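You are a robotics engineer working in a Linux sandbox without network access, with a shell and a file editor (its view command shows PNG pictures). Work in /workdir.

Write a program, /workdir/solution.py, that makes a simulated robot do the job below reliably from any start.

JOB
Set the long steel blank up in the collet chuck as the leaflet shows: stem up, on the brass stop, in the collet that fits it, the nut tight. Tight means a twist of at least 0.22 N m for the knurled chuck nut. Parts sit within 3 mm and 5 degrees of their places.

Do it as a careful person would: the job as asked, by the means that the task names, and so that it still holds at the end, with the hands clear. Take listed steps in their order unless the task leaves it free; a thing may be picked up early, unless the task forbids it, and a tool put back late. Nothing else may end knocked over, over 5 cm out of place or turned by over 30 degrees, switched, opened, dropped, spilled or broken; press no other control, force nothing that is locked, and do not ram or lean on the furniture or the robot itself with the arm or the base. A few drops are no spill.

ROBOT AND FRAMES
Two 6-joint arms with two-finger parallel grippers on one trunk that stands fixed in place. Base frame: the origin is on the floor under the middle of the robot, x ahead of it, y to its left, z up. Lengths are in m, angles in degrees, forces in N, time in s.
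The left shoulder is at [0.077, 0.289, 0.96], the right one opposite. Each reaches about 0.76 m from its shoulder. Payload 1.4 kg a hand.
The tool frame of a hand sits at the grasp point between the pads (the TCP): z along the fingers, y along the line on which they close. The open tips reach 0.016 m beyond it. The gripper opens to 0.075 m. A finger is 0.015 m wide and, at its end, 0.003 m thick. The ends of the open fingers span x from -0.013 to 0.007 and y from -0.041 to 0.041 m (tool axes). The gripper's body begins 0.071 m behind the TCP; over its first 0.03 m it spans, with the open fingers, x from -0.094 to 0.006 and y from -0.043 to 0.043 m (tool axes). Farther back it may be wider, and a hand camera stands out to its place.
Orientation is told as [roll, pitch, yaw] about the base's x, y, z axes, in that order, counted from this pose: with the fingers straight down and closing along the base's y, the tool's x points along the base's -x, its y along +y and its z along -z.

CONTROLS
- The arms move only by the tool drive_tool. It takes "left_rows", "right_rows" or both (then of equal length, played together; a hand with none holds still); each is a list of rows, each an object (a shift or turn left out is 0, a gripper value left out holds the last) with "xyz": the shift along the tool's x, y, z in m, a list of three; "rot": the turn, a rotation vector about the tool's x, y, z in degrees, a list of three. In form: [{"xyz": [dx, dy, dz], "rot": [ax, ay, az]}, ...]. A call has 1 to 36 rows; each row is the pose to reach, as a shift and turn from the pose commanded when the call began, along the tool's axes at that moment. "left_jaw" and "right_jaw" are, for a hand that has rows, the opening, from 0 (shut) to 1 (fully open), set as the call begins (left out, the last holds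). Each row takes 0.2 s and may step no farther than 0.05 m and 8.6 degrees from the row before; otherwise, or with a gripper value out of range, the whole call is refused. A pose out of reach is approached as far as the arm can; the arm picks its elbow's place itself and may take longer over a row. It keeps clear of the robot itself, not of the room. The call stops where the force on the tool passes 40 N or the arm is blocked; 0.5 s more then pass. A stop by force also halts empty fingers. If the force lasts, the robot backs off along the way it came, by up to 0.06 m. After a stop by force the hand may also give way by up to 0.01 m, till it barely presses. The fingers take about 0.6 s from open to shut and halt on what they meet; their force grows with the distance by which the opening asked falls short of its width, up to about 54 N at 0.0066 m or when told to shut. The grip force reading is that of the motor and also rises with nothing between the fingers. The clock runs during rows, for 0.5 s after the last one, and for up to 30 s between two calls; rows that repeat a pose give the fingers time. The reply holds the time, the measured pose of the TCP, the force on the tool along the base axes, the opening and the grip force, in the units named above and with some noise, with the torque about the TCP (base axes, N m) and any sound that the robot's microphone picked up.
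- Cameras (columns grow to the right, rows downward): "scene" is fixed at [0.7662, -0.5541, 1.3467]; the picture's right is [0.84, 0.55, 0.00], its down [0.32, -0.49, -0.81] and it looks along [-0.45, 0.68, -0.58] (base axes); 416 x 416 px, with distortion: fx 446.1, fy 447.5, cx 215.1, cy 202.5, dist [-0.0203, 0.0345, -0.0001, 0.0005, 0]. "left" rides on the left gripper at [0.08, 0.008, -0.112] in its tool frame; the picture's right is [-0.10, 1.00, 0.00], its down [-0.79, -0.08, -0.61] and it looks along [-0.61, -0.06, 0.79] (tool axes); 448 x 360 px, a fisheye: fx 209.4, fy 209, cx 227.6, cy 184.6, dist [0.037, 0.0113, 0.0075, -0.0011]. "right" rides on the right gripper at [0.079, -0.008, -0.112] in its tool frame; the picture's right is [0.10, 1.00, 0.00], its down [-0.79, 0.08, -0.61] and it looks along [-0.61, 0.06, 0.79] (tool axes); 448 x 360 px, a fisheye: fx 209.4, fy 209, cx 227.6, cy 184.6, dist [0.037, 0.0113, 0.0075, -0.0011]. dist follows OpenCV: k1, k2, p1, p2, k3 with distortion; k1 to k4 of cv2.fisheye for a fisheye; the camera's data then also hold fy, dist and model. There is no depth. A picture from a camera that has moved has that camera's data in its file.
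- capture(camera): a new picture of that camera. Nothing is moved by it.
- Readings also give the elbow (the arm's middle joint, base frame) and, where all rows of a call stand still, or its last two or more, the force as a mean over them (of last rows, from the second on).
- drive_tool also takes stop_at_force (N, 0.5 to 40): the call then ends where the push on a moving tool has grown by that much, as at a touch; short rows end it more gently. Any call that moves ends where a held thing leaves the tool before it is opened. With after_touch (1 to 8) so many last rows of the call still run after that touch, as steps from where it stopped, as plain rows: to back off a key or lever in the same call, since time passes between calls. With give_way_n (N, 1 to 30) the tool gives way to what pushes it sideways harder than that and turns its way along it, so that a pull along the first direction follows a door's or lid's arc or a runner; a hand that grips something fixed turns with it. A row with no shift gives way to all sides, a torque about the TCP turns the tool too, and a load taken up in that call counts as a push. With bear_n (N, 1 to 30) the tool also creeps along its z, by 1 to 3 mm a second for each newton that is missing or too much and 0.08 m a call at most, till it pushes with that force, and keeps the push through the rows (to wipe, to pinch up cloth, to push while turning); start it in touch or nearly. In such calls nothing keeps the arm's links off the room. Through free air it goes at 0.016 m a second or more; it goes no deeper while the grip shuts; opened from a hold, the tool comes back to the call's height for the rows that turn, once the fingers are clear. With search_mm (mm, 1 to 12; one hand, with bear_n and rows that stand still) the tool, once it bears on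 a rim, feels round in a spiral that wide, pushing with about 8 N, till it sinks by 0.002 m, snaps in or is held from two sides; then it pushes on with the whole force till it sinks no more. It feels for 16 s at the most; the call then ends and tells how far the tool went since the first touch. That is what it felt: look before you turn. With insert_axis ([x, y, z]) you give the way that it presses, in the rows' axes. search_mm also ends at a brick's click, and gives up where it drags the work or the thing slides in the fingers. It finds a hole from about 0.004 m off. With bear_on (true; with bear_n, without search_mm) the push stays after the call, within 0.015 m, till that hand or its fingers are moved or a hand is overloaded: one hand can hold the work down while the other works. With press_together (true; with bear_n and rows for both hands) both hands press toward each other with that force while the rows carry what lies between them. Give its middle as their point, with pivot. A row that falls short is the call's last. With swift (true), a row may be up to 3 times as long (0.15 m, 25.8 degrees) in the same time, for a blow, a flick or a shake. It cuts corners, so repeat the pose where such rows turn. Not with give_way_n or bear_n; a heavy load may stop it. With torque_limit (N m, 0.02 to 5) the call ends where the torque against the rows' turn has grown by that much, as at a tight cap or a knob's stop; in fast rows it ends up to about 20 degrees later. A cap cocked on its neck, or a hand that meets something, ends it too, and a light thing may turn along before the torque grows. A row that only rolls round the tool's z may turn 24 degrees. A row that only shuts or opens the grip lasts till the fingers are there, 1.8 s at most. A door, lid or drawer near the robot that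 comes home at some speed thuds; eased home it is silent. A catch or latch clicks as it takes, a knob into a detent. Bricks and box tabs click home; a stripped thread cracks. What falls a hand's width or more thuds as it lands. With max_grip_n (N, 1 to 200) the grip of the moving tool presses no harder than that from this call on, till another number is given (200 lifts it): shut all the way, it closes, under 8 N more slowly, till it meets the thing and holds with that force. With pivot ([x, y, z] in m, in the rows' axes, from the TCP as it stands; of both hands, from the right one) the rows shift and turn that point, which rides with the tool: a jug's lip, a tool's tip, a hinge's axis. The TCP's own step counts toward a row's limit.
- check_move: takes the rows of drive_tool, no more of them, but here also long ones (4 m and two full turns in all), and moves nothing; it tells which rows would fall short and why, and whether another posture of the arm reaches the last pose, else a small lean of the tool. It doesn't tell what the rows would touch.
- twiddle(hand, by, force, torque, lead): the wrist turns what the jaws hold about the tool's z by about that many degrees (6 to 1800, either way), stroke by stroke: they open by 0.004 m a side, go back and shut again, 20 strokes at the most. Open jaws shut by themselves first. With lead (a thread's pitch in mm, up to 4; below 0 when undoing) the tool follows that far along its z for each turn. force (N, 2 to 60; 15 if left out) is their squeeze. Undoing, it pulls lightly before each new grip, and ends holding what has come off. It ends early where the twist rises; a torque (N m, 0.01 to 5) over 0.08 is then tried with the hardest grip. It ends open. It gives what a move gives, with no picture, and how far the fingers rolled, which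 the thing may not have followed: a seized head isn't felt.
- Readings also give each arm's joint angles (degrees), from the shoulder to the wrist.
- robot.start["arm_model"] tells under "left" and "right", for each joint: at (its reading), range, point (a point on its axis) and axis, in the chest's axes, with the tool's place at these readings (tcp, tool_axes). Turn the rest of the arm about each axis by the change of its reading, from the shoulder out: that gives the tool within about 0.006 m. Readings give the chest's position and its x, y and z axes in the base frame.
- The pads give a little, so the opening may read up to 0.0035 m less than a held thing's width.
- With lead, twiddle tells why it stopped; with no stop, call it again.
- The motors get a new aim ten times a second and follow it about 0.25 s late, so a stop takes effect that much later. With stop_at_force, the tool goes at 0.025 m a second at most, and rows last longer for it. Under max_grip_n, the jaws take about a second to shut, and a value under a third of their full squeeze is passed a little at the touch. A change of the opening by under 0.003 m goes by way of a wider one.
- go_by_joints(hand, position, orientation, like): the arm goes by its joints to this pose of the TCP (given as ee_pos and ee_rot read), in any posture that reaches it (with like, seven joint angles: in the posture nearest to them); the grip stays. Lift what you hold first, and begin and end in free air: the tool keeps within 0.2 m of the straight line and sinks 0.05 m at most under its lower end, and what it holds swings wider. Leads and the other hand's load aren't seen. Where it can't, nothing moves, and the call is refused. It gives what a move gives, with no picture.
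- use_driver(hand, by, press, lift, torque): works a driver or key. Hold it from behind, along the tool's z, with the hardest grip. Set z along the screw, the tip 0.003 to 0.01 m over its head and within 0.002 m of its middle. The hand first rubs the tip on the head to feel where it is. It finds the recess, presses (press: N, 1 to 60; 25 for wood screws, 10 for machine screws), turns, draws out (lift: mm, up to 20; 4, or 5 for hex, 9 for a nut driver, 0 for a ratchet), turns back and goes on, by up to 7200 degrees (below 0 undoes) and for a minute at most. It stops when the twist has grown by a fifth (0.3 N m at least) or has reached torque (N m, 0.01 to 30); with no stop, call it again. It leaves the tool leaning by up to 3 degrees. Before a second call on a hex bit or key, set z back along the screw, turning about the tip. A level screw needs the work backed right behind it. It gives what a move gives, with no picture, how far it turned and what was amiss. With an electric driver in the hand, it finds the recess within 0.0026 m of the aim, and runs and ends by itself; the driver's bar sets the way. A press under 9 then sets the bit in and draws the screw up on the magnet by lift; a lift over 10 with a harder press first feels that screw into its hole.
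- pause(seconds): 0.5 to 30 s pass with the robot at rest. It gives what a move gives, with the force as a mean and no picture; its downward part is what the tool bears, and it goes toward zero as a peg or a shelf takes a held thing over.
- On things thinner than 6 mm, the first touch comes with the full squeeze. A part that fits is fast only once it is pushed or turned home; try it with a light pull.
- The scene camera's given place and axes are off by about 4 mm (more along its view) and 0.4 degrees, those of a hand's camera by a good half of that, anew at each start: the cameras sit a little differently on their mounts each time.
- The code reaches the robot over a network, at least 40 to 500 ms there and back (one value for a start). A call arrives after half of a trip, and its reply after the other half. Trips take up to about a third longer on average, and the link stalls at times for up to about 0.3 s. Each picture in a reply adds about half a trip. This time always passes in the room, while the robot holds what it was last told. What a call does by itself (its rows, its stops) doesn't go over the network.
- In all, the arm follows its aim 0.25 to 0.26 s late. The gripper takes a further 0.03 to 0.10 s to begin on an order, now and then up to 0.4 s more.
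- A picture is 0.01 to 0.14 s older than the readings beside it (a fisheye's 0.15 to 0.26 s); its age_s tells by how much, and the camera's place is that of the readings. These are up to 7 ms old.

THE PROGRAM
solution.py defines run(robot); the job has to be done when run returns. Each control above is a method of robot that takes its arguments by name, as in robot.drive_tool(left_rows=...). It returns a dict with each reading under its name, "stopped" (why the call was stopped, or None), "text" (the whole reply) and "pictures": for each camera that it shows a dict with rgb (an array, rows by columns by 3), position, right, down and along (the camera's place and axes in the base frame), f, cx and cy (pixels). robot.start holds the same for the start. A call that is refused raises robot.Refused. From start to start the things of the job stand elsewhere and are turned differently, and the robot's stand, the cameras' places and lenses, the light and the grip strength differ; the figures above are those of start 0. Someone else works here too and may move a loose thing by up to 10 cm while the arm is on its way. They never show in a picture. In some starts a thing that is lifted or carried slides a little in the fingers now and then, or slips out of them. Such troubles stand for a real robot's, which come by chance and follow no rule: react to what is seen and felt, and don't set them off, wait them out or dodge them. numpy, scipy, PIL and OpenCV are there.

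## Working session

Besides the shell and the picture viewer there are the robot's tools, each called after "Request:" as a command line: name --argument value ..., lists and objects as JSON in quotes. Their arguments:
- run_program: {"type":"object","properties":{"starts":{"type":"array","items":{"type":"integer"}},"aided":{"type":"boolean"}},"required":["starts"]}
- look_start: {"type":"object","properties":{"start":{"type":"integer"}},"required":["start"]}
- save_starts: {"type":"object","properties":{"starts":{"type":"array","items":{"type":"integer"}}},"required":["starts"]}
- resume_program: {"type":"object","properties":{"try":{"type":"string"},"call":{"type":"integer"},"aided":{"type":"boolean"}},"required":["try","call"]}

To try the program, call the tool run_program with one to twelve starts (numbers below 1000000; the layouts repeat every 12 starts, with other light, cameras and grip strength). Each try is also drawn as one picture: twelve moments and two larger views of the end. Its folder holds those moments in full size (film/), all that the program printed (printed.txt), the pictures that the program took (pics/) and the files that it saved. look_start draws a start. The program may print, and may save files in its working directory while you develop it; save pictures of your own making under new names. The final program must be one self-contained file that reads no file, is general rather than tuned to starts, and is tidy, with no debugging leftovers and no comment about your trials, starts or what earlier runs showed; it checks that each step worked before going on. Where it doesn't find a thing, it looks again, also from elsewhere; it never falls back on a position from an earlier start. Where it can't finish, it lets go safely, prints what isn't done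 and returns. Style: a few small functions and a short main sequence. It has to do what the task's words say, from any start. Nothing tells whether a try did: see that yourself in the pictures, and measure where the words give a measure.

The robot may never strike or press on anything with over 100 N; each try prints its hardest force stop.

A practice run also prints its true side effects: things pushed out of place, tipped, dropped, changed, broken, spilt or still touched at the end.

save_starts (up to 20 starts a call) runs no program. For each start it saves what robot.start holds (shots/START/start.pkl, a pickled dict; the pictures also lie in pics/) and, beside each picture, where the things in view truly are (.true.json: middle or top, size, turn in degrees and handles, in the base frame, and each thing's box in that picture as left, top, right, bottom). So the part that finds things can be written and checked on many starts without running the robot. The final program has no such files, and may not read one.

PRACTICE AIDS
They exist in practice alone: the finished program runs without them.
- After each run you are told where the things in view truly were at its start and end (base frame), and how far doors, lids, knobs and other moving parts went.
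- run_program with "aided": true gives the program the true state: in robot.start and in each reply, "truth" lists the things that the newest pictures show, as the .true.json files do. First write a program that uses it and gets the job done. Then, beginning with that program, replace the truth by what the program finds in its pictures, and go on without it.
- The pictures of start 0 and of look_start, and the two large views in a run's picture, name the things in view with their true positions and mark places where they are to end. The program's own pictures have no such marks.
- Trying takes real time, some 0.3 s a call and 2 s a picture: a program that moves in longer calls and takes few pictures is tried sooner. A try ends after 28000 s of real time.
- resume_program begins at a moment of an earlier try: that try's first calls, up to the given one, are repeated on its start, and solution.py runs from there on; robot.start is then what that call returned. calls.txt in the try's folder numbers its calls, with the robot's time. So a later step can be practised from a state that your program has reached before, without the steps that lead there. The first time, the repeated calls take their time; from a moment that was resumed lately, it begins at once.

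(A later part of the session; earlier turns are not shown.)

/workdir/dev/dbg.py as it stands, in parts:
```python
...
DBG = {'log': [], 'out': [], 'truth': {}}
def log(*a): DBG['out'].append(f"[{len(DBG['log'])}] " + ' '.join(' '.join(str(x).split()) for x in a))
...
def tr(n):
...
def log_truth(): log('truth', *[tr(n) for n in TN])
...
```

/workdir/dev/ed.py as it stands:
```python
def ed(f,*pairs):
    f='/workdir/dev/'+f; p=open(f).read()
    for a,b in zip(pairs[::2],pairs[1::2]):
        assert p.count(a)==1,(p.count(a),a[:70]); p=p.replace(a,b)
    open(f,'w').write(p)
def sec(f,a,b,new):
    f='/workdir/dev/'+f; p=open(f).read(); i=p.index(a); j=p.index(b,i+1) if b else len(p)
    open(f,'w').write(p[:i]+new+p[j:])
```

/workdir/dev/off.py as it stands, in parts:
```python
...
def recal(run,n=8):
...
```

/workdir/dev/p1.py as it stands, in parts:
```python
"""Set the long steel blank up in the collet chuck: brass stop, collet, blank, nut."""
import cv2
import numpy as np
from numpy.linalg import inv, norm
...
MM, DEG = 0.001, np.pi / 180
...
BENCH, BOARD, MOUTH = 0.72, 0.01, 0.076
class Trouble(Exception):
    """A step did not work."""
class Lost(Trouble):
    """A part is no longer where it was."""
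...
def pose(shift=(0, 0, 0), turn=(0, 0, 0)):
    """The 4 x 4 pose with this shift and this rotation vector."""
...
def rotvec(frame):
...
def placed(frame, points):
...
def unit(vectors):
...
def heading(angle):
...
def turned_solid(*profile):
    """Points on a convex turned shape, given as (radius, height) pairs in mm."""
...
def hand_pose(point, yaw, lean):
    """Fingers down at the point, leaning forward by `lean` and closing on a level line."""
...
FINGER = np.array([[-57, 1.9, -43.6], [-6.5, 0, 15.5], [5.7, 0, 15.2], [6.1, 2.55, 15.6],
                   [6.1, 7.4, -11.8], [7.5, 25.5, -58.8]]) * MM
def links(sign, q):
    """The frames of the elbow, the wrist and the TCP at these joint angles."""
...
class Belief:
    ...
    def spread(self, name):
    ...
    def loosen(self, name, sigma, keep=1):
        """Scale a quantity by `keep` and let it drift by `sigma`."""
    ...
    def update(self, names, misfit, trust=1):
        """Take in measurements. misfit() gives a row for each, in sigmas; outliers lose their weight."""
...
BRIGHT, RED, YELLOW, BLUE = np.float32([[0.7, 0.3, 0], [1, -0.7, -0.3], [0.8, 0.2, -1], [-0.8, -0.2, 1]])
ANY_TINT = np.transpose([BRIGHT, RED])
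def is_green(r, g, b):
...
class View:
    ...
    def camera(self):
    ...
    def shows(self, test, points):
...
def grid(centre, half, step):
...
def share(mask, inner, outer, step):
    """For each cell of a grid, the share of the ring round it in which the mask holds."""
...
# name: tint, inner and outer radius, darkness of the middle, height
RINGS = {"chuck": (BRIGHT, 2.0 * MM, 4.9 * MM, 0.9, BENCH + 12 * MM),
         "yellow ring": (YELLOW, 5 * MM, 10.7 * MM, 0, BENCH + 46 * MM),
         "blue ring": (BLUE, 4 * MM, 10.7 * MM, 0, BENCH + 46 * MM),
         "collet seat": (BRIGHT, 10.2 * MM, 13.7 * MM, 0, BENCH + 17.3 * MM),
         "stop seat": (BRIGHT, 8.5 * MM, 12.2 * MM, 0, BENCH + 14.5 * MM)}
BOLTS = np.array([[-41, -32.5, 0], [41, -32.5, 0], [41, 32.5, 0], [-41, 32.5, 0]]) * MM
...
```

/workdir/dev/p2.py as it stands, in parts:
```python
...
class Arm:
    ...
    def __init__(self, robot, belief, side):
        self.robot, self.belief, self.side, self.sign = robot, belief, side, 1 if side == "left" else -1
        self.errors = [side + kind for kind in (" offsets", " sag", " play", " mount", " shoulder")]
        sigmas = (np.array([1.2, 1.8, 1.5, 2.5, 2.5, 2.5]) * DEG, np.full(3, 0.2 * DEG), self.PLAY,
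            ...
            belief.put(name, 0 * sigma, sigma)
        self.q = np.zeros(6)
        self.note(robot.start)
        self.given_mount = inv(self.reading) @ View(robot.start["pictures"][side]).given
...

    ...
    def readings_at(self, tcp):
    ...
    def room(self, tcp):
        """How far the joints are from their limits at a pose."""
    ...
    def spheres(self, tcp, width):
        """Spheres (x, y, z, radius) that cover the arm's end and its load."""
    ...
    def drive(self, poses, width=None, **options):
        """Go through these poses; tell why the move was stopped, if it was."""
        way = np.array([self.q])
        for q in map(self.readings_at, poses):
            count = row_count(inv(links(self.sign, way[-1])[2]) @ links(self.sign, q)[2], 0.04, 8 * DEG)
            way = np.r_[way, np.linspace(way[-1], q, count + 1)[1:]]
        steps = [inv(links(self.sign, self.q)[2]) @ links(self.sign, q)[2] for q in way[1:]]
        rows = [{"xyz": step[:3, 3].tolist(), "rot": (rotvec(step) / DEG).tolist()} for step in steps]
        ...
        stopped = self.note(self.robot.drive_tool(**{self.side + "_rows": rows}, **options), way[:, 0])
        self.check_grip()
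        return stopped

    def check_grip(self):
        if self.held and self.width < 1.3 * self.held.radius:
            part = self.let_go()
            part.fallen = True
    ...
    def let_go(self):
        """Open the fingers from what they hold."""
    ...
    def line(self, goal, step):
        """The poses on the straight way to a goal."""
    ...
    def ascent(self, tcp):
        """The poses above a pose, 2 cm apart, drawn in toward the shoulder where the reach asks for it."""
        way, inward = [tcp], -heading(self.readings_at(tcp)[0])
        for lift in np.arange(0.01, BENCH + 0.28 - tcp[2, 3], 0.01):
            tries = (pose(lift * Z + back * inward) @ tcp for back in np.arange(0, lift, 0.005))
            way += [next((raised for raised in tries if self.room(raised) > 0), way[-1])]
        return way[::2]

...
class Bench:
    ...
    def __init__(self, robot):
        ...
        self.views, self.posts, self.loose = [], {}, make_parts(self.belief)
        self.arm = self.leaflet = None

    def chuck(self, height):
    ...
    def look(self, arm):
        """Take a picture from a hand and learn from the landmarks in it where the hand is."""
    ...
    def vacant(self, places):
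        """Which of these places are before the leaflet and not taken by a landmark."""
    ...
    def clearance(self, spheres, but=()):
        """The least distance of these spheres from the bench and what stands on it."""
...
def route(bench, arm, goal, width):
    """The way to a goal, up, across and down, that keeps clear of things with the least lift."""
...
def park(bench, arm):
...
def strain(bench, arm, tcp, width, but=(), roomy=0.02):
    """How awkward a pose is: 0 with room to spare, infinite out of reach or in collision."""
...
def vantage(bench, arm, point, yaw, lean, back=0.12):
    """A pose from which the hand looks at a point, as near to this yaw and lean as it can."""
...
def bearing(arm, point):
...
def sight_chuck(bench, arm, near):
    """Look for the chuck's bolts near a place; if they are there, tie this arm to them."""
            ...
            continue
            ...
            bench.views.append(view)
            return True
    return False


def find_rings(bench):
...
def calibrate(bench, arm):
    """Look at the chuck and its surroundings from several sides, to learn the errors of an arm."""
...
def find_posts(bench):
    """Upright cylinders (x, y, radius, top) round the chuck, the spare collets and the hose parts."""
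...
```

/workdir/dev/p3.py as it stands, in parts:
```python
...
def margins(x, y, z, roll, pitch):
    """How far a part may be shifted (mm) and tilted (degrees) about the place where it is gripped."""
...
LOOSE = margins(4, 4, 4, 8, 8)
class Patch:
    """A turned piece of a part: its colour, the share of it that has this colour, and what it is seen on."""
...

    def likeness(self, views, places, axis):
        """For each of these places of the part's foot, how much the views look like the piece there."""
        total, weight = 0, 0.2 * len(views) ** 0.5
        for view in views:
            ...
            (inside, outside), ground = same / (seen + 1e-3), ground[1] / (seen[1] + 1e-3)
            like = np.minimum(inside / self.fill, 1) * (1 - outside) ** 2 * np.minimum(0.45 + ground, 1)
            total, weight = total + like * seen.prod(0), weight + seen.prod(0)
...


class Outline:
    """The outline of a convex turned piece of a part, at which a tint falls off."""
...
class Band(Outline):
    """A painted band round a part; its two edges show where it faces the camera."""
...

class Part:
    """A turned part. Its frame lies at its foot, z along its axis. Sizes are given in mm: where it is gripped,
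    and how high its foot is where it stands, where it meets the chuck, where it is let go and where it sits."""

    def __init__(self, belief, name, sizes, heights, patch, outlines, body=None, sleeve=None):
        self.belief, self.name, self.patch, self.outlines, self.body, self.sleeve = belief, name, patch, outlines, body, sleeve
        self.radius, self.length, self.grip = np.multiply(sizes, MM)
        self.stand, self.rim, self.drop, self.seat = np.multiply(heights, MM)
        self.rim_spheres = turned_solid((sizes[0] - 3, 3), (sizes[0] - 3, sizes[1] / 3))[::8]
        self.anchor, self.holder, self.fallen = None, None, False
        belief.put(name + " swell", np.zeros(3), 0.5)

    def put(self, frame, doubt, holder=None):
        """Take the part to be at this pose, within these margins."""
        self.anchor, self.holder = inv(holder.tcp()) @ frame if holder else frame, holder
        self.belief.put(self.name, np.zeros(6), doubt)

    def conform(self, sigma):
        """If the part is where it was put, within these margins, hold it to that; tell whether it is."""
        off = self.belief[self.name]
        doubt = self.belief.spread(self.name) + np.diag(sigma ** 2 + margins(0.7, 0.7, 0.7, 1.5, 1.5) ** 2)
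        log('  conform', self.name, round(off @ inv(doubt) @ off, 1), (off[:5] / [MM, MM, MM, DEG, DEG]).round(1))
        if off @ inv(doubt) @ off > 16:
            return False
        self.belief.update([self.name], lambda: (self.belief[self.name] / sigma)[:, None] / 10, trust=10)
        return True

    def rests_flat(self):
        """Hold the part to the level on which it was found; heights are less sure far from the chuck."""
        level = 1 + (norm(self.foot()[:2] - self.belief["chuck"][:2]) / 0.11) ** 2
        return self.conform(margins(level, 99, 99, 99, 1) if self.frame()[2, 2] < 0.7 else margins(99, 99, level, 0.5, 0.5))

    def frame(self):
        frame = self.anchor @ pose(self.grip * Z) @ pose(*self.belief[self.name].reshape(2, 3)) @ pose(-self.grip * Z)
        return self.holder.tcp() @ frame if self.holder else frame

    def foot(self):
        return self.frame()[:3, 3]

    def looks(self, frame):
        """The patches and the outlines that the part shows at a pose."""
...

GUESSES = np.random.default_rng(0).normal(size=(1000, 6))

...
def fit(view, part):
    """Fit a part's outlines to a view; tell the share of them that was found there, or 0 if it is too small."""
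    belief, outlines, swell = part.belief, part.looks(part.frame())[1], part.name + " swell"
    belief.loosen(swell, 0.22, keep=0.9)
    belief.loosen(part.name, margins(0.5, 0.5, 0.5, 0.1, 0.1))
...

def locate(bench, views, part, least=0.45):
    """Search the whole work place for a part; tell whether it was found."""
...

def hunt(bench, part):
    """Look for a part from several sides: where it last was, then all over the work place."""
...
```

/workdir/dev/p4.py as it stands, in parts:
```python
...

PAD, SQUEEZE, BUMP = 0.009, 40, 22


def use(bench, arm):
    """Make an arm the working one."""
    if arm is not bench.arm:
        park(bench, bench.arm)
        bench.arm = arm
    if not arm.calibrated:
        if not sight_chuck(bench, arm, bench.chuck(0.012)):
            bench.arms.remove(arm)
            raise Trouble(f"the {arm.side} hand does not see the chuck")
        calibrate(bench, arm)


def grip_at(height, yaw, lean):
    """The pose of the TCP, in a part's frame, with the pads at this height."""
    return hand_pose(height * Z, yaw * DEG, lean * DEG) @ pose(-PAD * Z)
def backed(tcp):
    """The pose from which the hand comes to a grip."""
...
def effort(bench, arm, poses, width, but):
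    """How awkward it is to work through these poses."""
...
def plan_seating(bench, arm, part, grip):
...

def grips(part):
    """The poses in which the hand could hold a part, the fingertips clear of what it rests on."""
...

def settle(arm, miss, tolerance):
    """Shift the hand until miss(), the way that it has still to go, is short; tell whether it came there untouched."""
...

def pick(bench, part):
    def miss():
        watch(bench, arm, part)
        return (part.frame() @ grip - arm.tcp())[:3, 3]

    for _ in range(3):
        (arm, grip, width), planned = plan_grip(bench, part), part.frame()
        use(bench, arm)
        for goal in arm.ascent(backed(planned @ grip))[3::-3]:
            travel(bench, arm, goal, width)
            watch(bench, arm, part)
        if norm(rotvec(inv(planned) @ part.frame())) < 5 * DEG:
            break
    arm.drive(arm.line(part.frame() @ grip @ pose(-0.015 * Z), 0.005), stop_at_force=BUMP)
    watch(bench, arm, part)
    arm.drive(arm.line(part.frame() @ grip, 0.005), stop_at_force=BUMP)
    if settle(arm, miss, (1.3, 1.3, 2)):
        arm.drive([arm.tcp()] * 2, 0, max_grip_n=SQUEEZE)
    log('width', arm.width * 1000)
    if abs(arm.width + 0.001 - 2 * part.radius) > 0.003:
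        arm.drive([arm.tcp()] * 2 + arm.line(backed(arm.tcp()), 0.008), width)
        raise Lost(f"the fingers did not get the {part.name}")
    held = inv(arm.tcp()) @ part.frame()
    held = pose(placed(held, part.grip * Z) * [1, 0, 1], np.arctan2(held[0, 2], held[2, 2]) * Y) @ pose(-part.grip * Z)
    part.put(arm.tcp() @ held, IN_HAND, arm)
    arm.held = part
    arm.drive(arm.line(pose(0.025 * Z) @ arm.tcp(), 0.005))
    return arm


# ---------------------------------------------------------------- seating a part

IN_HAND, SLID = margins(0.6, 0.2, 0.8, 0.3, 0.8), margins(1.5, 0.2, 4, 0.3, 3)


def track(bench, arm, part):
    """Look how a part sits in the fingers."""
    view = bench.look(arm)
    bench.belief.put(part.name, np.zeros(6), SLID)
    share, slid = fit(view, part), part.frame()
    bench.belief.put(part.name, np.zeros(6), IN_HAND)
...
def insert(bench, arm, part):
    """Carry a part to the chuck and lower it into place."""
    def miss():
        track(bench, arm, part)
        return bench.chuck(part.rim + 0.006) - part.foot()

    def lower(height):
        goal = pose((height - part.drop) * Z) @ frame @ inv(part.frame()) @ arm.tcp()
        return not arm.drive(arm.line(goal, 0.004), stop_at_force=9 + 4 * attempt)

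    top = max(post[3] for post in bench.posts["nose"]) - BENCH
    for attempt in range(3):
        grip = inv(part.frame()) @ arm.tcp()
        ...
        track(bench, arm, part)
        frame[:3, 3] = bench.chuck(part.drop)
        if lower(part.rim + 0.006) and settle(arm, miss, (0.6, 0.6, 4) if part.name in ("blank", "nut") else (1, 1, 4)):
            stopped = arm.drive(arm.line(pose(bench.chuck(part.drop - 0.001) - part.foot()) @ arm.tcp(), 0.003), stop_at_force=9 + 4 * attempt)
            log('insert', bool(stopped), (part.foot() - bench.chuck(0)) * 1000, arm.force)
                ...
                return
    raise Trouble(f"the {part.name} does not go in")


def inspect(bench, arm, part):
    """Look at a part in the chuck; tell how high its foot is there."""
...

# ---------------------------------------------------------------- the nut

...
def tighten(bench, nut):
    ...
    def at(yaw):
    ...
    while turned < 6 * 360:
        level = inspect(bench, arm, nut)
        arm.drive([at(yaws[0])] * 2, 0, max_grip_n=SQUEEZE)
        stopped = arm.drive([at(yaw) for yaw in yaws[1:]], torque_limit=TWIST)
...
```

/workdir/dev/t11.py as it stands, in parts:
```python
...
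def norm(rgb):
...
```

View /workdir/runs/020_start6/film.png

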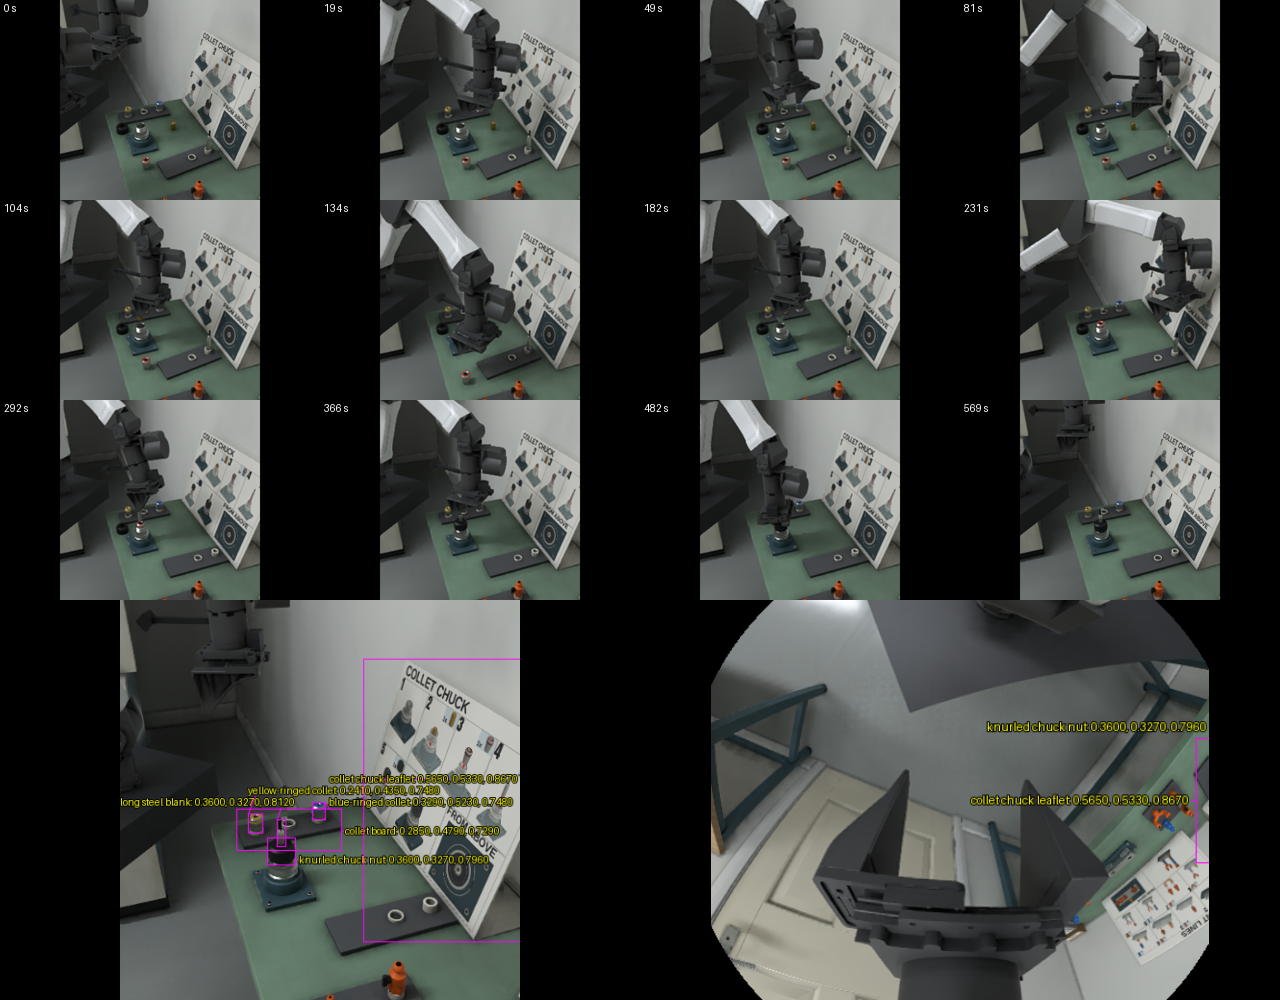

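```bash
cd /workdir/dev; mkdir -p bak020; cp p1.py p2.py p3.py p4.py dbg.py bak020/; cat > e2.py <<'E'
from ed import *
ed('p1.py','BENCH + 12 * MM','BENCH + 12.5 * MM','''(YELLOW, 5 * MM, 10.7 * MM, 0, BENCH + 46 * MM)''','(YELLOW, 5 * MM, 10.7 * MM, 0, BENCH + 46.3 * MM)',
'(BLUE, 4 * MM, 10.7 * MM, 0, BENCH + 46 * MM)','(BLUE, 4 * MM, 10.7 * MM, 0, BENCH + 46.3 * MM)','17.3 * MM','17.7 * MM','14.5 * MM','14.9 * MM',
'import cv2\n','from itertools import product\n\nimport cv2\n')
ed('p2.py','''        self.q = np.zeros(6)
''','''        self.q = self.shortfall = np.zeros(6)
''','''        way = np.array([self.q])
''','''        way = np.array([self.q + self.shortfall])
''','[inv(links(self.sign, self.q)[2]) @ links(self.sign, q)[2] for q in way[1:]]','[inv(links(self.sign, way[0])[2]) @ links(self.sign, q)[2] for q in way[1:]]',
'''        self.check_grip()
        return stopped

    def check_grip(self):
        if self.held and self.width < 1.3 * self.held.radius:
''','''        behind = np.r_[(way[-1] - self.q)[:5], 0]
        self.shortfall = behind * (not stopped and abs(behind).max() > 1.8 * DEG)
        self.check_grip(stopped)
        return stopped

    def check_grip(self, stopped=None):
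        if self.held and (self.width < 1.3 * self.held.radius or "left the tool" in str(stopped)):
''','''            way += [next((raised for raised in tries if self.room(raised) > 0), way[-1])]''',
'''            way += [next((raised for raised in tries if self.room(raised) > least), way[-1])]''',
'''        way, inward = [tcp], -heading(self.readings_at(tcp)[0])
''','''        way, inward, least = [tcp], -heading(self.readings_at(tcp)[0]), min(self.room(tcp) - 2 * DEG, 5 * DEG)
''',
'self.arm = self.leaflet = None','self.arm = self.leaflet = None\n        self.seated = []')
sec('p3.py','class Part:','GUESSES =','''class Part:
    """A turned part. Its frame lies at its foot, z along its axis. Sizes (mm) are its radius, its length and where it is
    gripped; heights those of its foot where it stands, meets the chuck, is let go and sits; tilts those at which it rests."""

    def __init__(self, belief, name, sizes, heights, tilts, patch, outlines, body=None, sleeve=None):
        self.belief, self.name, self.tilts = belief, name, tilts
        self.patch, self.outlines, self.body, self.sleeve = patch, outlines, body, sleeve
        self.radius, self.length, self.grip = np.multiply(sizes, MM)
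        self.stand, self.rim, self.drop, self.seat = np.multiply(heights, MM)
        self.rim_spheres = turned_solid((sizes[0] - 3, 3), (sizes[0] - 3, sizes[1] / 3))[::8]
        self.anchor, self.holder, self.fallen, self.sleeved = None, None, False, False
        belief.put(name + " swell", np.zeros(3), 0.5)

    def put(self, frame, doubt, holder=None):
        """Take the part to be at this pose, within these margins."""
        self.anchor, self.holder, self.sleeved = inv(holder.tcp()) @ frame if holder else frame, holder, False
        self.belief.put(self.name, np.zeros(6), doubt)

    def conform(self, sigma):
        """If the part is where it was put, within these margins, hold it to that; tell whether it is."""
        off = self.belief[self.name]
        doubt = self.belief.spread(self.name) + np.diag(sigma ** 2 + margins(0.7, 0.7, 0.7, 1.5, 1.5) ** 2)
        log('  conform', self.name, round(off @ inv(doubt) @ off, 1), (off[:5] / [MM, MM, MM, DEG, DEG]).round(1))
        if off @ inv(doubt) @ off > 16:
            return False
        self.belief.update([self.name], lambda: (self.belief[self.name] / sigma)[:, None] / 10, trust=10)
        return True

    def rests_flat(self):
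        """Hold the part to the level on which it was found; heights are less sure far from the chuck."""
        level = 1 + (norm(self.foot()[:2] - self.belief["chuck"][:2]) / 0.11) ** 2
        return self.conform(margins(level, 99, 99, 99, 1) if is_lying(self.frame()) else margins(99, 99, level, 0.5, 0.5))

    def frame(self):
        frame = self.anchor @ pose(self.grip * Z) @ pose(*self.belief[self.name].reshape(2, 3)) @ pose(-self.grip * Z)
        return self.holder.tcp() @ frame if self.holder else frame

    def foot(self):
        return self.frame()[:3, 3]

    def posts(self):
        frame = self.frame()
        spine = placed(frame, np.linspace(0, self.length * Z, 6)[0 if frame[2, 2] < 0.9 else 5:])
        return [(x, y, self.radius, z + self.radius * norm(frame[:2, 2])) for x, y, z in spine]

    def attitudes(self, tilt, level):
        """Its poses when it rests with this tilt at this height over the bench. The stop's two ends are alike."""
        height = {0: self.grip, 180: self.length - self.grip}.get(tilt, self.radius)
        turns = [0] if tilt % 180 == 0 else range(90, 270, 15) if self.name == "stop" else range(0, 360, 15)
        return [pose((BENCH + level + height) * Z, turn * DEG * Z) @ pose(turn=tilt * DEG * Y) @ pose(-self.grip * Z)
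                for turn in turns]


def is_lying(frame):
    return abs(frame[2, 2]) < 0.7


def make_parts(belief):
    return [Part(belief, "stop", (8.3, 30, 23), (0, 76, 66, 20), (0, 90), Patch(is_brass, 0.9, is_green, 8, 0, 30),
                 [Outline(YELLOW, (6.8, 0), (7.8, 1), (7.8, 28.5), (6.4, 29.8))]),
            Part(belief, "collet", (13, 36, 30), (0, 76, 56, 50), (0, 82, 180), Patch(is_red, 0.35, is_green, 12.8, 26, 36),
                 [Band(RED, (10.25, 35.8), (7.55, 35.8)), Band(RED, (12.3, 25.7), (12.8, 29.5)),
                  Outline(ANY_TINT, (8.35, 0), (12.8, 29), (10.1, 35.8))], body=Patch(is_steel, 0.6, is_green, 10, 0, 22)),
            Part(belief, "blank", (6, 85, 49), (10, 86, 54, 50), (0, 90), Patch(is_black, 0.3, lambda r, g, b: g > 55, 2.1, 66, 85),
                 [Outline(-BRIGHT, (2.1, 66.5), (2.1, 83.6)), Outline(ANY_TINT, (5, 0), (5.8, 1), (5.8, 61.8), (2.1, 66.5))],
                 body=Patch(is_steel, 0.6, is_green, 6, 0, 60),
                 sleeve=[Patch(is_white, 0.55, is_grey, 10.5, 0, 15), Outline(BRIGHT, (11, 0.5), (11, 14.5))]),
            Part(belief, "nut", (21, 26, 15), (0, 93, 70, 68), (0, 90, 180), Patch(is_black, 0.85, is_green, 21, 0, 24),
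                 [Outline(-BRIGHT, (20.9, 0), (20.9, 20), (16.5, 25.3)), Outline(ANY_TINT, (7.1, 25.3))])]


def spot(bench, views, part, tilt, step=2 * MM):
    """Search views of the work place for a part that rests with this tilt: (likeness, frame)."""
    centre, best = bench.chuck(0) + 0.08 * bench.leaflet[:3, 0], (0, None)
    second = part.sleeve[0] if part.sleeve and not part.fallen else part.body if tilt or part.sleeve else None
    patches = [part.patch, second] if second else [part.patch]
    for level in (0, BOARD) if part.fallen else [part.stand]:
        attitudes = part.attitudes(tilt, level)
        places = grid(np.r_[centre[:2], placed(attitudes[0], part.patch.middle)[2]], 0.36, step)
        votes = sum(cv2.dilate(np.uint8(part.patch.colour(*colours)), np.ones((11, 11))) - 0.5 * np.isfinite(colours[0])
                    for colours in (view.colours(places) for view in views))
        places = places[(votes > 0) & bench.vacant(places)]
        for attitude in attitudes if len(places) else ():
            feet = places - attitude[:3, :3] @ part.patch.middle
            like = np.prod([patch.likeness(views, feet, attitude[:3, 2]) for patch in patches], 0) ** (1 / len(patches))
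            peak = (norm(feet - feet[like.argmax()], axis=1) < 0.007) & (like >= 0.9 * like.max())
            if like.max() > best[0]:
                best = like.max(), pose(feet[peak].mean(0), rotvec(attitude))
    log('spot', part.name, round(best[0], 2), *([] if best[1] is None else [placed(best[1], part.length / 2 * Z).round(4) * 1000, best[1][:3, 2]]), tr(part.name))
    return best


''')
ed('p3.py','''    belief, outlines, swell = part.belief, part.looks(part.frame())[1], part.name + " swell"
''','''    belief, swell = part.belief, part.name + " swell"
    outlines = part.outlines + part.sleeve[1:] if part.sleeved else part.outlines
''','''    def likeness(self, views, places, axis):
        """For each of these places of the part's foot, how much the views look like the piece there."""
''','''    def likeness(self, views, places, axis, alone=True):
        """For each of these places of the part's foot, how much the views look like the piece, alone on its ground."""
''','''np.minimum(inside / self.fill, 1) * (1 - outside) ** 2 * np.minimum(0.45 + ground, 1)''','''np.minimum(inside / self.fill, 1) * ((1 - outside) ** 2 * np.minimum(0.45 + ground, 1)) ** alone''')
sec('p3.py','def locate(','def hunt(','''def fit_views(views, part, frame):
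    """Fit a part that rests at about this pose to several views; tell how well they show it there."""
    part.put(frame, LOOSE)
    part.sleeved = part.sleeve and frame[2, 2] > 0.9 and part.sleeve[0].likeness(views, frame[None, :3, 3], Z)[0] > 0.25
    shares = [fit(view, part) for view in sorted(views, key=lambda view: norm((view.camera() - frame)[:3, 3]))]
    flat = part.rests_flat()
    part.belief.loosen(part.name, margins(3, 3, 2, 0.3, 0.3) if flat and not is_lying(frame) else margins(3, 3, 3, 4, 4))
    log('fit_views', part.name, np.array(shares), flat)
    return np.mean(sorted(shares)[-3:]) * (1 if flat else 0.85)


def locate(bench, views, part, least=0.4):
    """Search the whole work place for a part; tell whether it was found."""
    before = None if part.anchor is None else part.frame()
    spotted = [spot(bench, views, part, tilt) for tilt in (part.tilts if part.fallen else [0])]
    fitted = [(like ** 0.5 * fit_views(views, part, frame), frame) for like, frame in spotted if like > least]
    score, frame = max([(0, before)] + fitted, key=lambda option: option[0])
    if frame is None:
        part.anchor = None
    elif fitted and frame is not fitted[-1][1]:
        fit_views(views, part, frame)
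    log('locate', part.name, round(score, 2), *([] if frame is None else [placed(part.frame(), part.length / 2 * Z).round(4) * 1000, part.frame()[:3, 2]]), tr(part.name))
    return score > 0


''')
sec('p4.py','def use(','def grip_at','''def use(bench, arm):
    """Make an arm the working one."""
    if arm is not bench.arm:
        park(bench, bench.arm)
        if not arm.calibrated and not sight_chuck(bench, arm, bench.chuck(0.012)):
            park(bench, arm)
            bench.arms.remove(arm)
            raise Lost(f"the {arm.side} hand does not see the chuck")
        bench.arm = arm
    if not arm.calibrated:
        calibrate(bench, arm)


''')
sec('p4.py','def grips(','def settle(','''def holds(bench, part, frame):
    """The ways to hold a part that rests at a pose: {(arm, lean to the part's axis): (effort, pose of the TCP)}."""
    found, level = {}, np.arctan2(frame[2, 1], frame[2, 0]) / DEG
    depth = part.radius if is_lying(frame) else part.grip if frame[2, 2] > 0 else part.length - part.grip
    floor = placed(frame, part.grip * Z)[2] - depth
    for yaw, lean in product((level, level + 180) if is_lying(frame) else range(0, 360, 10), range(-180, 180, 5)):
        tcp = frame @ grip_at(part.grip, yaw, lean)
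        tcp[2, 3] += max(0, floor + 0.002 - placed(tcp, FINGER[1:3])[:, 2].min())
        for arm in bench.arms if tcp[2, 2] < -0.55 else ():
            cost = effort(bench, arm, [tcp, backed(tcp), pose(0.025 * Z) @ tcp], 2 * part.radius + SPARE, [part.name])
            if cost < found.get((arm, lean), [np.inf])[0] and bench.clearance(arm.spheres(tcp, 2 * part.radius), [part.name]) > 0.002:
                found[arm, lean] = cost, tcp
    return found


def free_spots(bench, part):
    """A few places on the bare bench, with room round them and near the robot."""
    places = grid(bench.chuck(0), 0.25, 0.01)
    votes = sum(is_green(*colours) - 0.5 * np.isfinite(colours[0]) for colours in (view.colours(places) for view in bench.views))
    bare = share(votes > 0, 0, 0.012 + max(part.grip, part.radius), 0.01) > 0.97
    spots = []
    for place in sorted(places[bare], key=lambda place: 0.3 * min(norm(place - arm.shoulder) for arm in bench.arms)
                        - min(bench.clearance(np.r_[place + 0.05 * Z, 0][None], [part.name]), 0.06)):
        if len(spots) < 3 and norm(place - bench.chuck(0)) < 0.19 and all(norm(place - other) > 0.06 for other in spots):
            spots.append(place)
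    return spots


def rests(bench, part):
    """The poses in which a part could be put down, each with the ways to hold it there."""
    frames = [pose(place * [1, 1, 0]) @ attitude for place in free_spots(bench, part)
              for tilt in part.tilts for attitude in part.attitudes(tilt, 0)]
    return [(frame, holds(bench, part, frame)) for frame in frames]


def plan_grip(bench, part):
    """The best way to take a part: the arm, the pose of the TCP, and where to put the part down if it needs a new grip."""
    def best(options):
        return min(((cost + ahead[hold][0], hold) for hold, (cost, _) in options.items() if hold in ahead),
                   key=lambda option: option[0], default=(np.inf, None))

    ahead = {(arm, lean): (plan_seating(bench, arm, part, grip_at(part.grip, 0, lean))[0] + abs(lean) / 15, None)
             for arm in bench.arms for lean in range(-55, 61, 5)}
    here = holds(bench, part, part.frame())
    for frame, options in rests(bench, part) * 3 if best(here)[0] > 2 * REGRIP else ():
        onward = best(options)[0] + REGRIP
        for hold, (cost, tcp) in options.items():
            if cost + onward < ahead.get(hold, [np.inf])[0]:
                ahead[hold] = cost + onward, (frame, tcp)
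    cost, hold = best(here)
    if cost == np.inf:
        raise Trouble(f"the {part.name} is out of reach")
    log('plan', part.name, hold[0].side, hold[1], np.array([cost, here[hold][0]]), hold[0].readings_at(here[hold][1]) / DEG, ahead[hold][1] and ('VIA', ahead[hold][1][0][:3, 2:].T))
    return hold[0], here[hold][1], ahead[hold][1]


def watch(bench, arm, part):
    """Look at a part that rests somewhere; it must still be there."""
    view = bench.look(arm)
    if not fit(view, part) or part.patch.likeness([view], part.foot()[None], part.frame()[:3, 2], alone=False)[0] < 0.15:
        raise Lost(f"the {part.name} is not where it was")
    part.rests_flat()


''')
sec('p4.py','def pick(','# ---------------------------------------------------------------- seating','''def pick(bench, part):
    """Take a part; tell where to put it down if it needs a new grip."""
    def miss(aim):
        watch(bench, arm, part)
        return (aim(part.frame() @ grip) - arm.tcp())[:3, 3]

    for _ in range(3):
        (arm, tcp, rest), planned = plan_grip(bench, part), part.frame()
        grip, width = inv(planned) @ tcp, 2 * part.radius + SPARE
        use(bench, arm)
        travel(bench, arm, arm.ascent(backed(tcp))[3], width)
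        watch(bench, arm, part)
        travel(bench, arm, backed(part.frame() @ grip))
        settle(arm, lambda: miss(backed), 5)
        if norm(rotvec(inv(planned) @ part.frame())) < 6 * DEG:
            break
    arm.drive(arm.line(part.frame() @ grip @ pose(-0.015 * Z), 0.005), stop_at_force=BUMP)
    watch(bench, arm, part)
    arm.drive(arm.line(part.frame() @ grip, 0.005), stop_at_force=BUMP)
    if settle(arm, lambda: miss(np.array), (1.3, 1.3, 1.5)):
        arm.drive([arm.tcp()] * 2, 0, max_grip_n=SQUEEZE)
    log('width', arm.width * 1000)
    if abs(arm.width + 0.001 - 2 * part.radius) > 0.003:
        arm.drive([arm.tcp()] * 2 + arm.line(backed(arm.tcp()), 0.008), width)
        raise Lost(f"the fingers did not get the {part.name}")
    held = inv(arm.tcp()) @ part.frame()
    held = pose(placed(held, part.grip * Z) * [1, 0, 1], np.arctan2(held[0, 2], held[2, 2]) * Y) @ pose(-part.grip * Z)
    part.put(arm.tcp() @ held, IN_HAND, arm)
    arm.held = part
    arm.drive(arm.line(pose(0.025 * Z) @ arm.tcp(), 0.005))
    return rest


def release(arm):
    arm.let_go()
    arm.drive(arm.line(backed(arm.tcp()), 0.008))


def put_down(bench, rest=None):
    """Put what the working hand holds on the bench: at this pose with this pose of the TCP, or where it is easiest."""
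    arm, part = bench.arm, bench.arm.held
    if rest is None:
        lean = np.arctan2(part.anchor[0, 2], -part.anchor[2, 2]) / DEG
        options = [(cost + abs((other - lean + 180) % 360 - 180), frame, tcp) for frame, options in rests(bench, part)
                   for (holder, other), (cost, tcp) in options.items() if holder is arm]
        rest = min(options, key=lambda option: option[0])[1:]
    frame, tcp = rest
    tcp = pose(max(0, placed(frame - tcp @ part.anchor, part.grip * Z)[2]) * Z) @ tcp
    travel(bench, arm, pose(0.025 * Z) @ tcp)
    bench.look(arm)
    arm.drive(arm.line(tcp, 0.004), stop_at_force=13)
    part.fallen = True
    release(arm)


''')
sec('p4.py','def inspect(','# ---------------------------------------------------------------- the nut','''def seat_error(view, part):
    """How far over its seat a view shows a part in the chuck; infinite if it is not there."""
    part.put(pose(np.r_[part.belief["chuck"][:2], BENCH + part.seat]), margins(0.1, 0.1, 4, 2, 2))
    return part.foot()[2] - BENCH - part.seat if fit(view, part) else np.inf


def is_seated(bench, part):
    """Look whether a part sits in the chuck. The stop shows only from right above."""
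    arm, before = bench.arm, part.frame()
    yaw = bearing(arm, bench.chuck(0))
    if part.name == "stop":
        goals = (hand_pose(bench.chuck(0.1) + 0.06 * heading(yaw + turn * DEG), yaw + turn * DEG, lean * DEG)
                 for turn in range(-110, 111, 10) for lean in (-10, 0, 10))
        travel(bench, arm, min(goals, key=lambda goal: strain(bench, arm, goal, 0.05)), 0.05)
        view = bench.look(arm)
        log('brass', np.nanmean(view.colours(grid(bench.chuck(0.05), 0.004, MM)), (1, 2)), view.shows(is_brass, grid(bench.chuck(0.05), 0.004, MM)).mean(), unit(view.camera()[:3, 3] - bench.chuck(0.05)))
        return norm(before[:2, 3] - bench.chuck(0)[:2]) < 0.008 and before[2, 3] < BENCH + 0.075
    travel(bench, arm, vantage(bench, arm, bench.chuck(0.085), yaw, 25 * DEG, 0.08), 0.06)
    error = seat_error(bench.look(arm), part)
    log('seated?', part.name, round(error * 1000, 1))
    part.put(before, LOOSE)
    return abs(error) < 0.004


def seat(bench, part):
    """Bring a part into the chuck, wherever it is and whatever becomes of it on the way."""
    lost = part.anchor is None
    for _ in range(9):
        try:
            if lost:
                hunt(bench, part)
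            rest = pick(bench, part)
            if rest or not insert(bench, bench.arm, part):
                put_down(bench, rest)
            else:
                release(bench.arm)
        except Lost as trouble:
            print(trouble)
            log('LOST', trouble)
        log_truth()
        if part.anchor is not None and norm((part.foot() - bench.chuck(0))[:2]) < 0.04 and is_seated(bench, part):
            bench.loose.remove(part)
            bench.posts["nose"].append((*bench.chuck(0)[:2], part.radius, BENCH + part.seat + part.length))
            return
        lost = True
    raise Trouble(f"the {part.name} could not be brought to the chuck")


''')
ed('p4.py','PAD, SQUEEZE, BUMP = 0.009, 40, 22','PAD, SPARE, SQUEEZE, BUMP, REGRIP = 0.009, 0.018, 40, 22, 5',
'''    """Carry a part to the chuck and lower it into place."""
    def miss():
        track(bench, arm, part)
        return bench.chuck(part.rim + 0.006) - part.foot()
''','''    """Carry a part to the chuck and lower it into place; tell whether it went in."""
    def miss():
        track(bench, arm, part)
        return frame[:3, 3] + (part.rim + 0.006 - part.drop) * Z - part.foot()
''','for attempt in range(3):','for attempt, offset in enumerate((0, 0, -0.0025, 0.0025)):',
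'frame[:3, 3] = bench.chuck(part.drop)','frame[:3, 3] = bench.chuck(part.drop) + offset * np.cross(arm.tcp()[:3, 1], Z)',
'pose(bench.chuck(part.drop - 0.001) - part.foot()) @ arm.tcp(), 0.003), stop_at_force=9 + 4 * attempt)','pose(frame[:3, 3] - 0.001 * Z - part.foot()) @ arm.tcp(), 0.003), stop_at_force=9 + 2 * attempt)',
'0.004), stop_at_force=9 + 4 * attempt)','0.004), stop_at_force=BUMP)',
'''                return
    raise Trouble(f"the {part.name} does not go in")
''','''                return True
    arm.drive(arm.line(pose((BENCH + top + 0.02 - part.foot()[2]) * Z) @ arm.tcp(), 0.008))
    return False
''','''        level = inspect(bench, arm, nut)
        arm.drive([at(yaws[0])] * 2''','''        level = nut.seat + np.clip(seat_error(bench.look(arm), nut), -0.005, 0.002)
        arm.drive([at(yaws[0])] * 2''','''            level = inspect(bench, arm, nut)
''','''            level = nut.seat + seat_error(bench.look(arm), nut)
''')
ed('p2.py','''        self.errors = [side''','''        self.shoulder = np.array([0.06, 0.3 * self.sign, 0.96])
        self.errors = [side''','\n        self.seated = []','')
E
python e2.py && cat > inj.py <<'E'


# ---- drops put in for practice
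_travel, _seat = travel, seat
def travel(bench, arm, goal, width=None):
    if arm.held and arm.held.name in DBG['drop']:
        DBG['drop'].remove(arm.held.name); way = route(bench, arm, goal, 0); k = min(DBG['rng'].integers(1, 12), len(way) - 1)
        arm.drive(way[:k]); part, arm.held = arm.held, None
        arm.drive(way[k:k + 2], 2 * part.radius + 0.006); log('DROP', part.name, part.foot() * 1000); arm.held = part
        arm.drive([arm.tcp()], 0)
    _travel(bench, arm, goal, width)
def seat(bench, part):
    if 'drop' not in DBG or part.name == 'stop':
        DBG['rng'] = np.random.default_rng(int(bench.robot.start['pictures']['left']['rgb'].sum())); DBG['drop'] = list(DROPS)
    try: _seat(bench, part)
    except Trouble as e:
        print('FAIL', e); log('FAIL', e)
        if bench.arm.held: put_down(bench)
        if part.name == 'collet': DBG['nocollet'] = 1
def tighten(bench, nut): pass
DROPS = ('stop', 'collet', 'blank', 'nut')
E
cat > b.sh <<'E'
cd /workdir/dev; cat p1.py p2.py p3.py p4.py dbg.py $1 > ../solution.py
E
sh b.sh inj.py; export OMP_NUM_THREADS=1; python - <<'E'
from off import *
for l in (30,-40,140):
    a=inv(grip_at(.02,0,l)); print(l,np.arctan2(a[0,2],-a[2,2])/DEG)
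E
cat t18.py t19.py
```

```text
30 -30.000000000000004
-40 39.999999999999986
140 -140.0
from off import *
import time
for run in ('009_start3','009_start4','010_start11'):
    b,V,L=recal(run); S.DBG['out']=[]; t=time.time(); b.arm=b.arms[0]
    for part in b.loose: locate(b,b.views,part)
    b.posts=find_posts(b); print(run,len(b.posts['hoses']),time.time()-t)
    for part in b.loose:
        try: plan_grip(b,part)
        except Trouble as e: print(e)
    nut=b.loose[3]; b.loose=[]; plan_stroke(b,nut)
    print('\n'.join(S.DBG['out']),time.time()-t)
from off import *
import time
from multiprocessing import Pool
def f(run):
    b,V,L=recal(run); S.DBG['out']=[]; t=time.time(); b.arm=b.arms[0]; S.DBG['truth']=truth(L,25)
    for part in b.loose: locate(b,b.views,part)
    o=[l[4:].strip() for l in S.DBG['out'] if 'conform' in l or 'locate' in l]
    return run+' '+' '.join(l.split()[3] for l in S.DBG['out'] if 'spot' in l)+' | '+' '.join(a.split()[2] for a in o[::2])+' '+str([(n[0],*(placed(inv(pose(b.chuck(0),np.arctan2(b.leaflet[1,0],b.leaflet[0,0])*Z)),p)[:2]*1000).round().astype(int).tolist()) for n,p in b.landmarks()[4:]])
with Pool(2) as p: print('\n'.join(p.map(f,sys.argv[1:])))
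```

```bash
cd /workdir/dev; export OMP_NUM_THREADS=1; python - <<'E'
from ed import *
ed('p4.py','np.arctan2(part.anchor[0, 2], -part.anchor[2, 2])','np.arctan2(*-part.anchor[[0, 2], 2])')
E
sh b.sh inj.py; cat > t31.py <<'E'
from off import *
import time
b,V,L=recal(sys.argv[1]); S.DBG['out']=[]; b.arm=b.arms[0]
for part in b.loose: locate(b,b.views,part)
b.posts=find_posts(b); rng=np.random.default_rng(1)
for part in list(b.loose):
    print(part.name,np.array(free_spots(b,part))[:,:2].round(3).tolist()); f0=part.frame()
    for tilt in part.tilts:
        A=part.attitudes(tilt,0)
        for a in A[::max(1,len(A)//4)]:
            part.put(pose(f0[:3,3]*[1,1,0])@a,LOOSE); t=time.time(); S.DBG['out']=['']
            try: plan_grip(b,part)
            except Trouble as e: print(e)
            print(' ',a[:3,2],S.DBG['out'][-1][9:].replace('array',''),round(time.time()-t,1))
    b.loose.remove(part)
E
python t31.py 020_start10
```

```text
stop [[0.384, 0.119], [0.304, 0.039], [0.444, 0.129]]
  [0. 0. 1.] stop left 0 [0.23 0. ] [-20.46 52.32 82. 48.03 -1.15 -4.52] None 2.9
  [0. 1. 0.] stop left -100 [9.35 0.32] [-28.68 53.93 85.31 48. 7.74 -55.93] ('VIA', ([[-0.97, 0.26, 0. ], [ 0.47, 0.12, 0.73]])) 11.0
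  [-0.71  0.71  0.  ] stop left -55 [4.71 0.51] [-14.73 35.12 126.14 -10.13 -18.19 -20.51] None 1.6
  [-1.  0.  0.] stop left -55 [7.52 3.32] [-22.95 34.69 127.56 -12.89 11.76 24.18] None 1.6
  [-0.71 -0.71  0.  ] stop right -50 [3.96 0.05] [51.71 63.49 69.91 5.92 -4.36 -5.15] None 1.7
collet [[0.404, 0.129], [0.454, -0.111], [0.464, 0.119]]
  [0. 0. 1.] collet left 0 [0.75 0.55] [-17.11 55.25 74.44 52.63 -1.15 -47.87] None 2.4
the collet is out of reach
  [0.99 0.   0.14]  16.0
  [0.   0.99 0.14] collet left -95 [9.5 1.01] [-22.52 60.24 72.6 54.56 10.99 -61.94] ('VIA', ([[-0.86, -0.5 , 0.14], [ 0.43, 0.14, 0.73]])) 15.3
the collet is out of reach
  [-0.99  0.    0.14]  15.0
  [-0.   -0.99  0.14] collet left 60 [5.3 1.24] [-25.23 65.83 65.12 61.14 18.84 -58.05] None 1.5
the collet is out of reach
  [ 0.  0. -1.]  15.3
blank [[0.454, 0.109], [0.504, 0.149]]
  [0. 0. 1.] blank left 25 [1.67 0. ] [-25.27 64.47 52.86 39.76 -3.28 0.76] None 1.9
  [1. 0. 0.] blank left 115 [9.69 0.14] [-27.13 70.02 50.66 38.76 9.98 29.94] ('VIA', ([[-0. , -1. , 0. ], [ 0.45, 0.16, 0.73]])) 6.9
the blank is out of reach
  [0. 1. 0.]  7.0
  [-1.  0.  0.] blank left -50 [4.23 0.37] [-29.46 59.05 79.06 7.72 17.27 28.46] None 1.4
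the blank is out of reach
  [-0. -1.  0.]  6.9
nut [[0.384, 0.119], [0.304, 0.039], [0.444, 0.129]]
  [0. 0. 1.] nut right 50 [5.29 1.96] [24.28 82.94 34.42 11.72 -3.32 -2.76] None 1.5
the nut is out of reach
  [1. 0. 0.]  15.9
the nut is out of reach
  [0. 1. 0.]  15.7
the nut is out of reach
  [-1.  0.  0.]  15.6
the nut is out of reach
  [-0. -1.  0.]  16.0
the nut is out of reach
  [ 0.  0. -1.]  16.2
```

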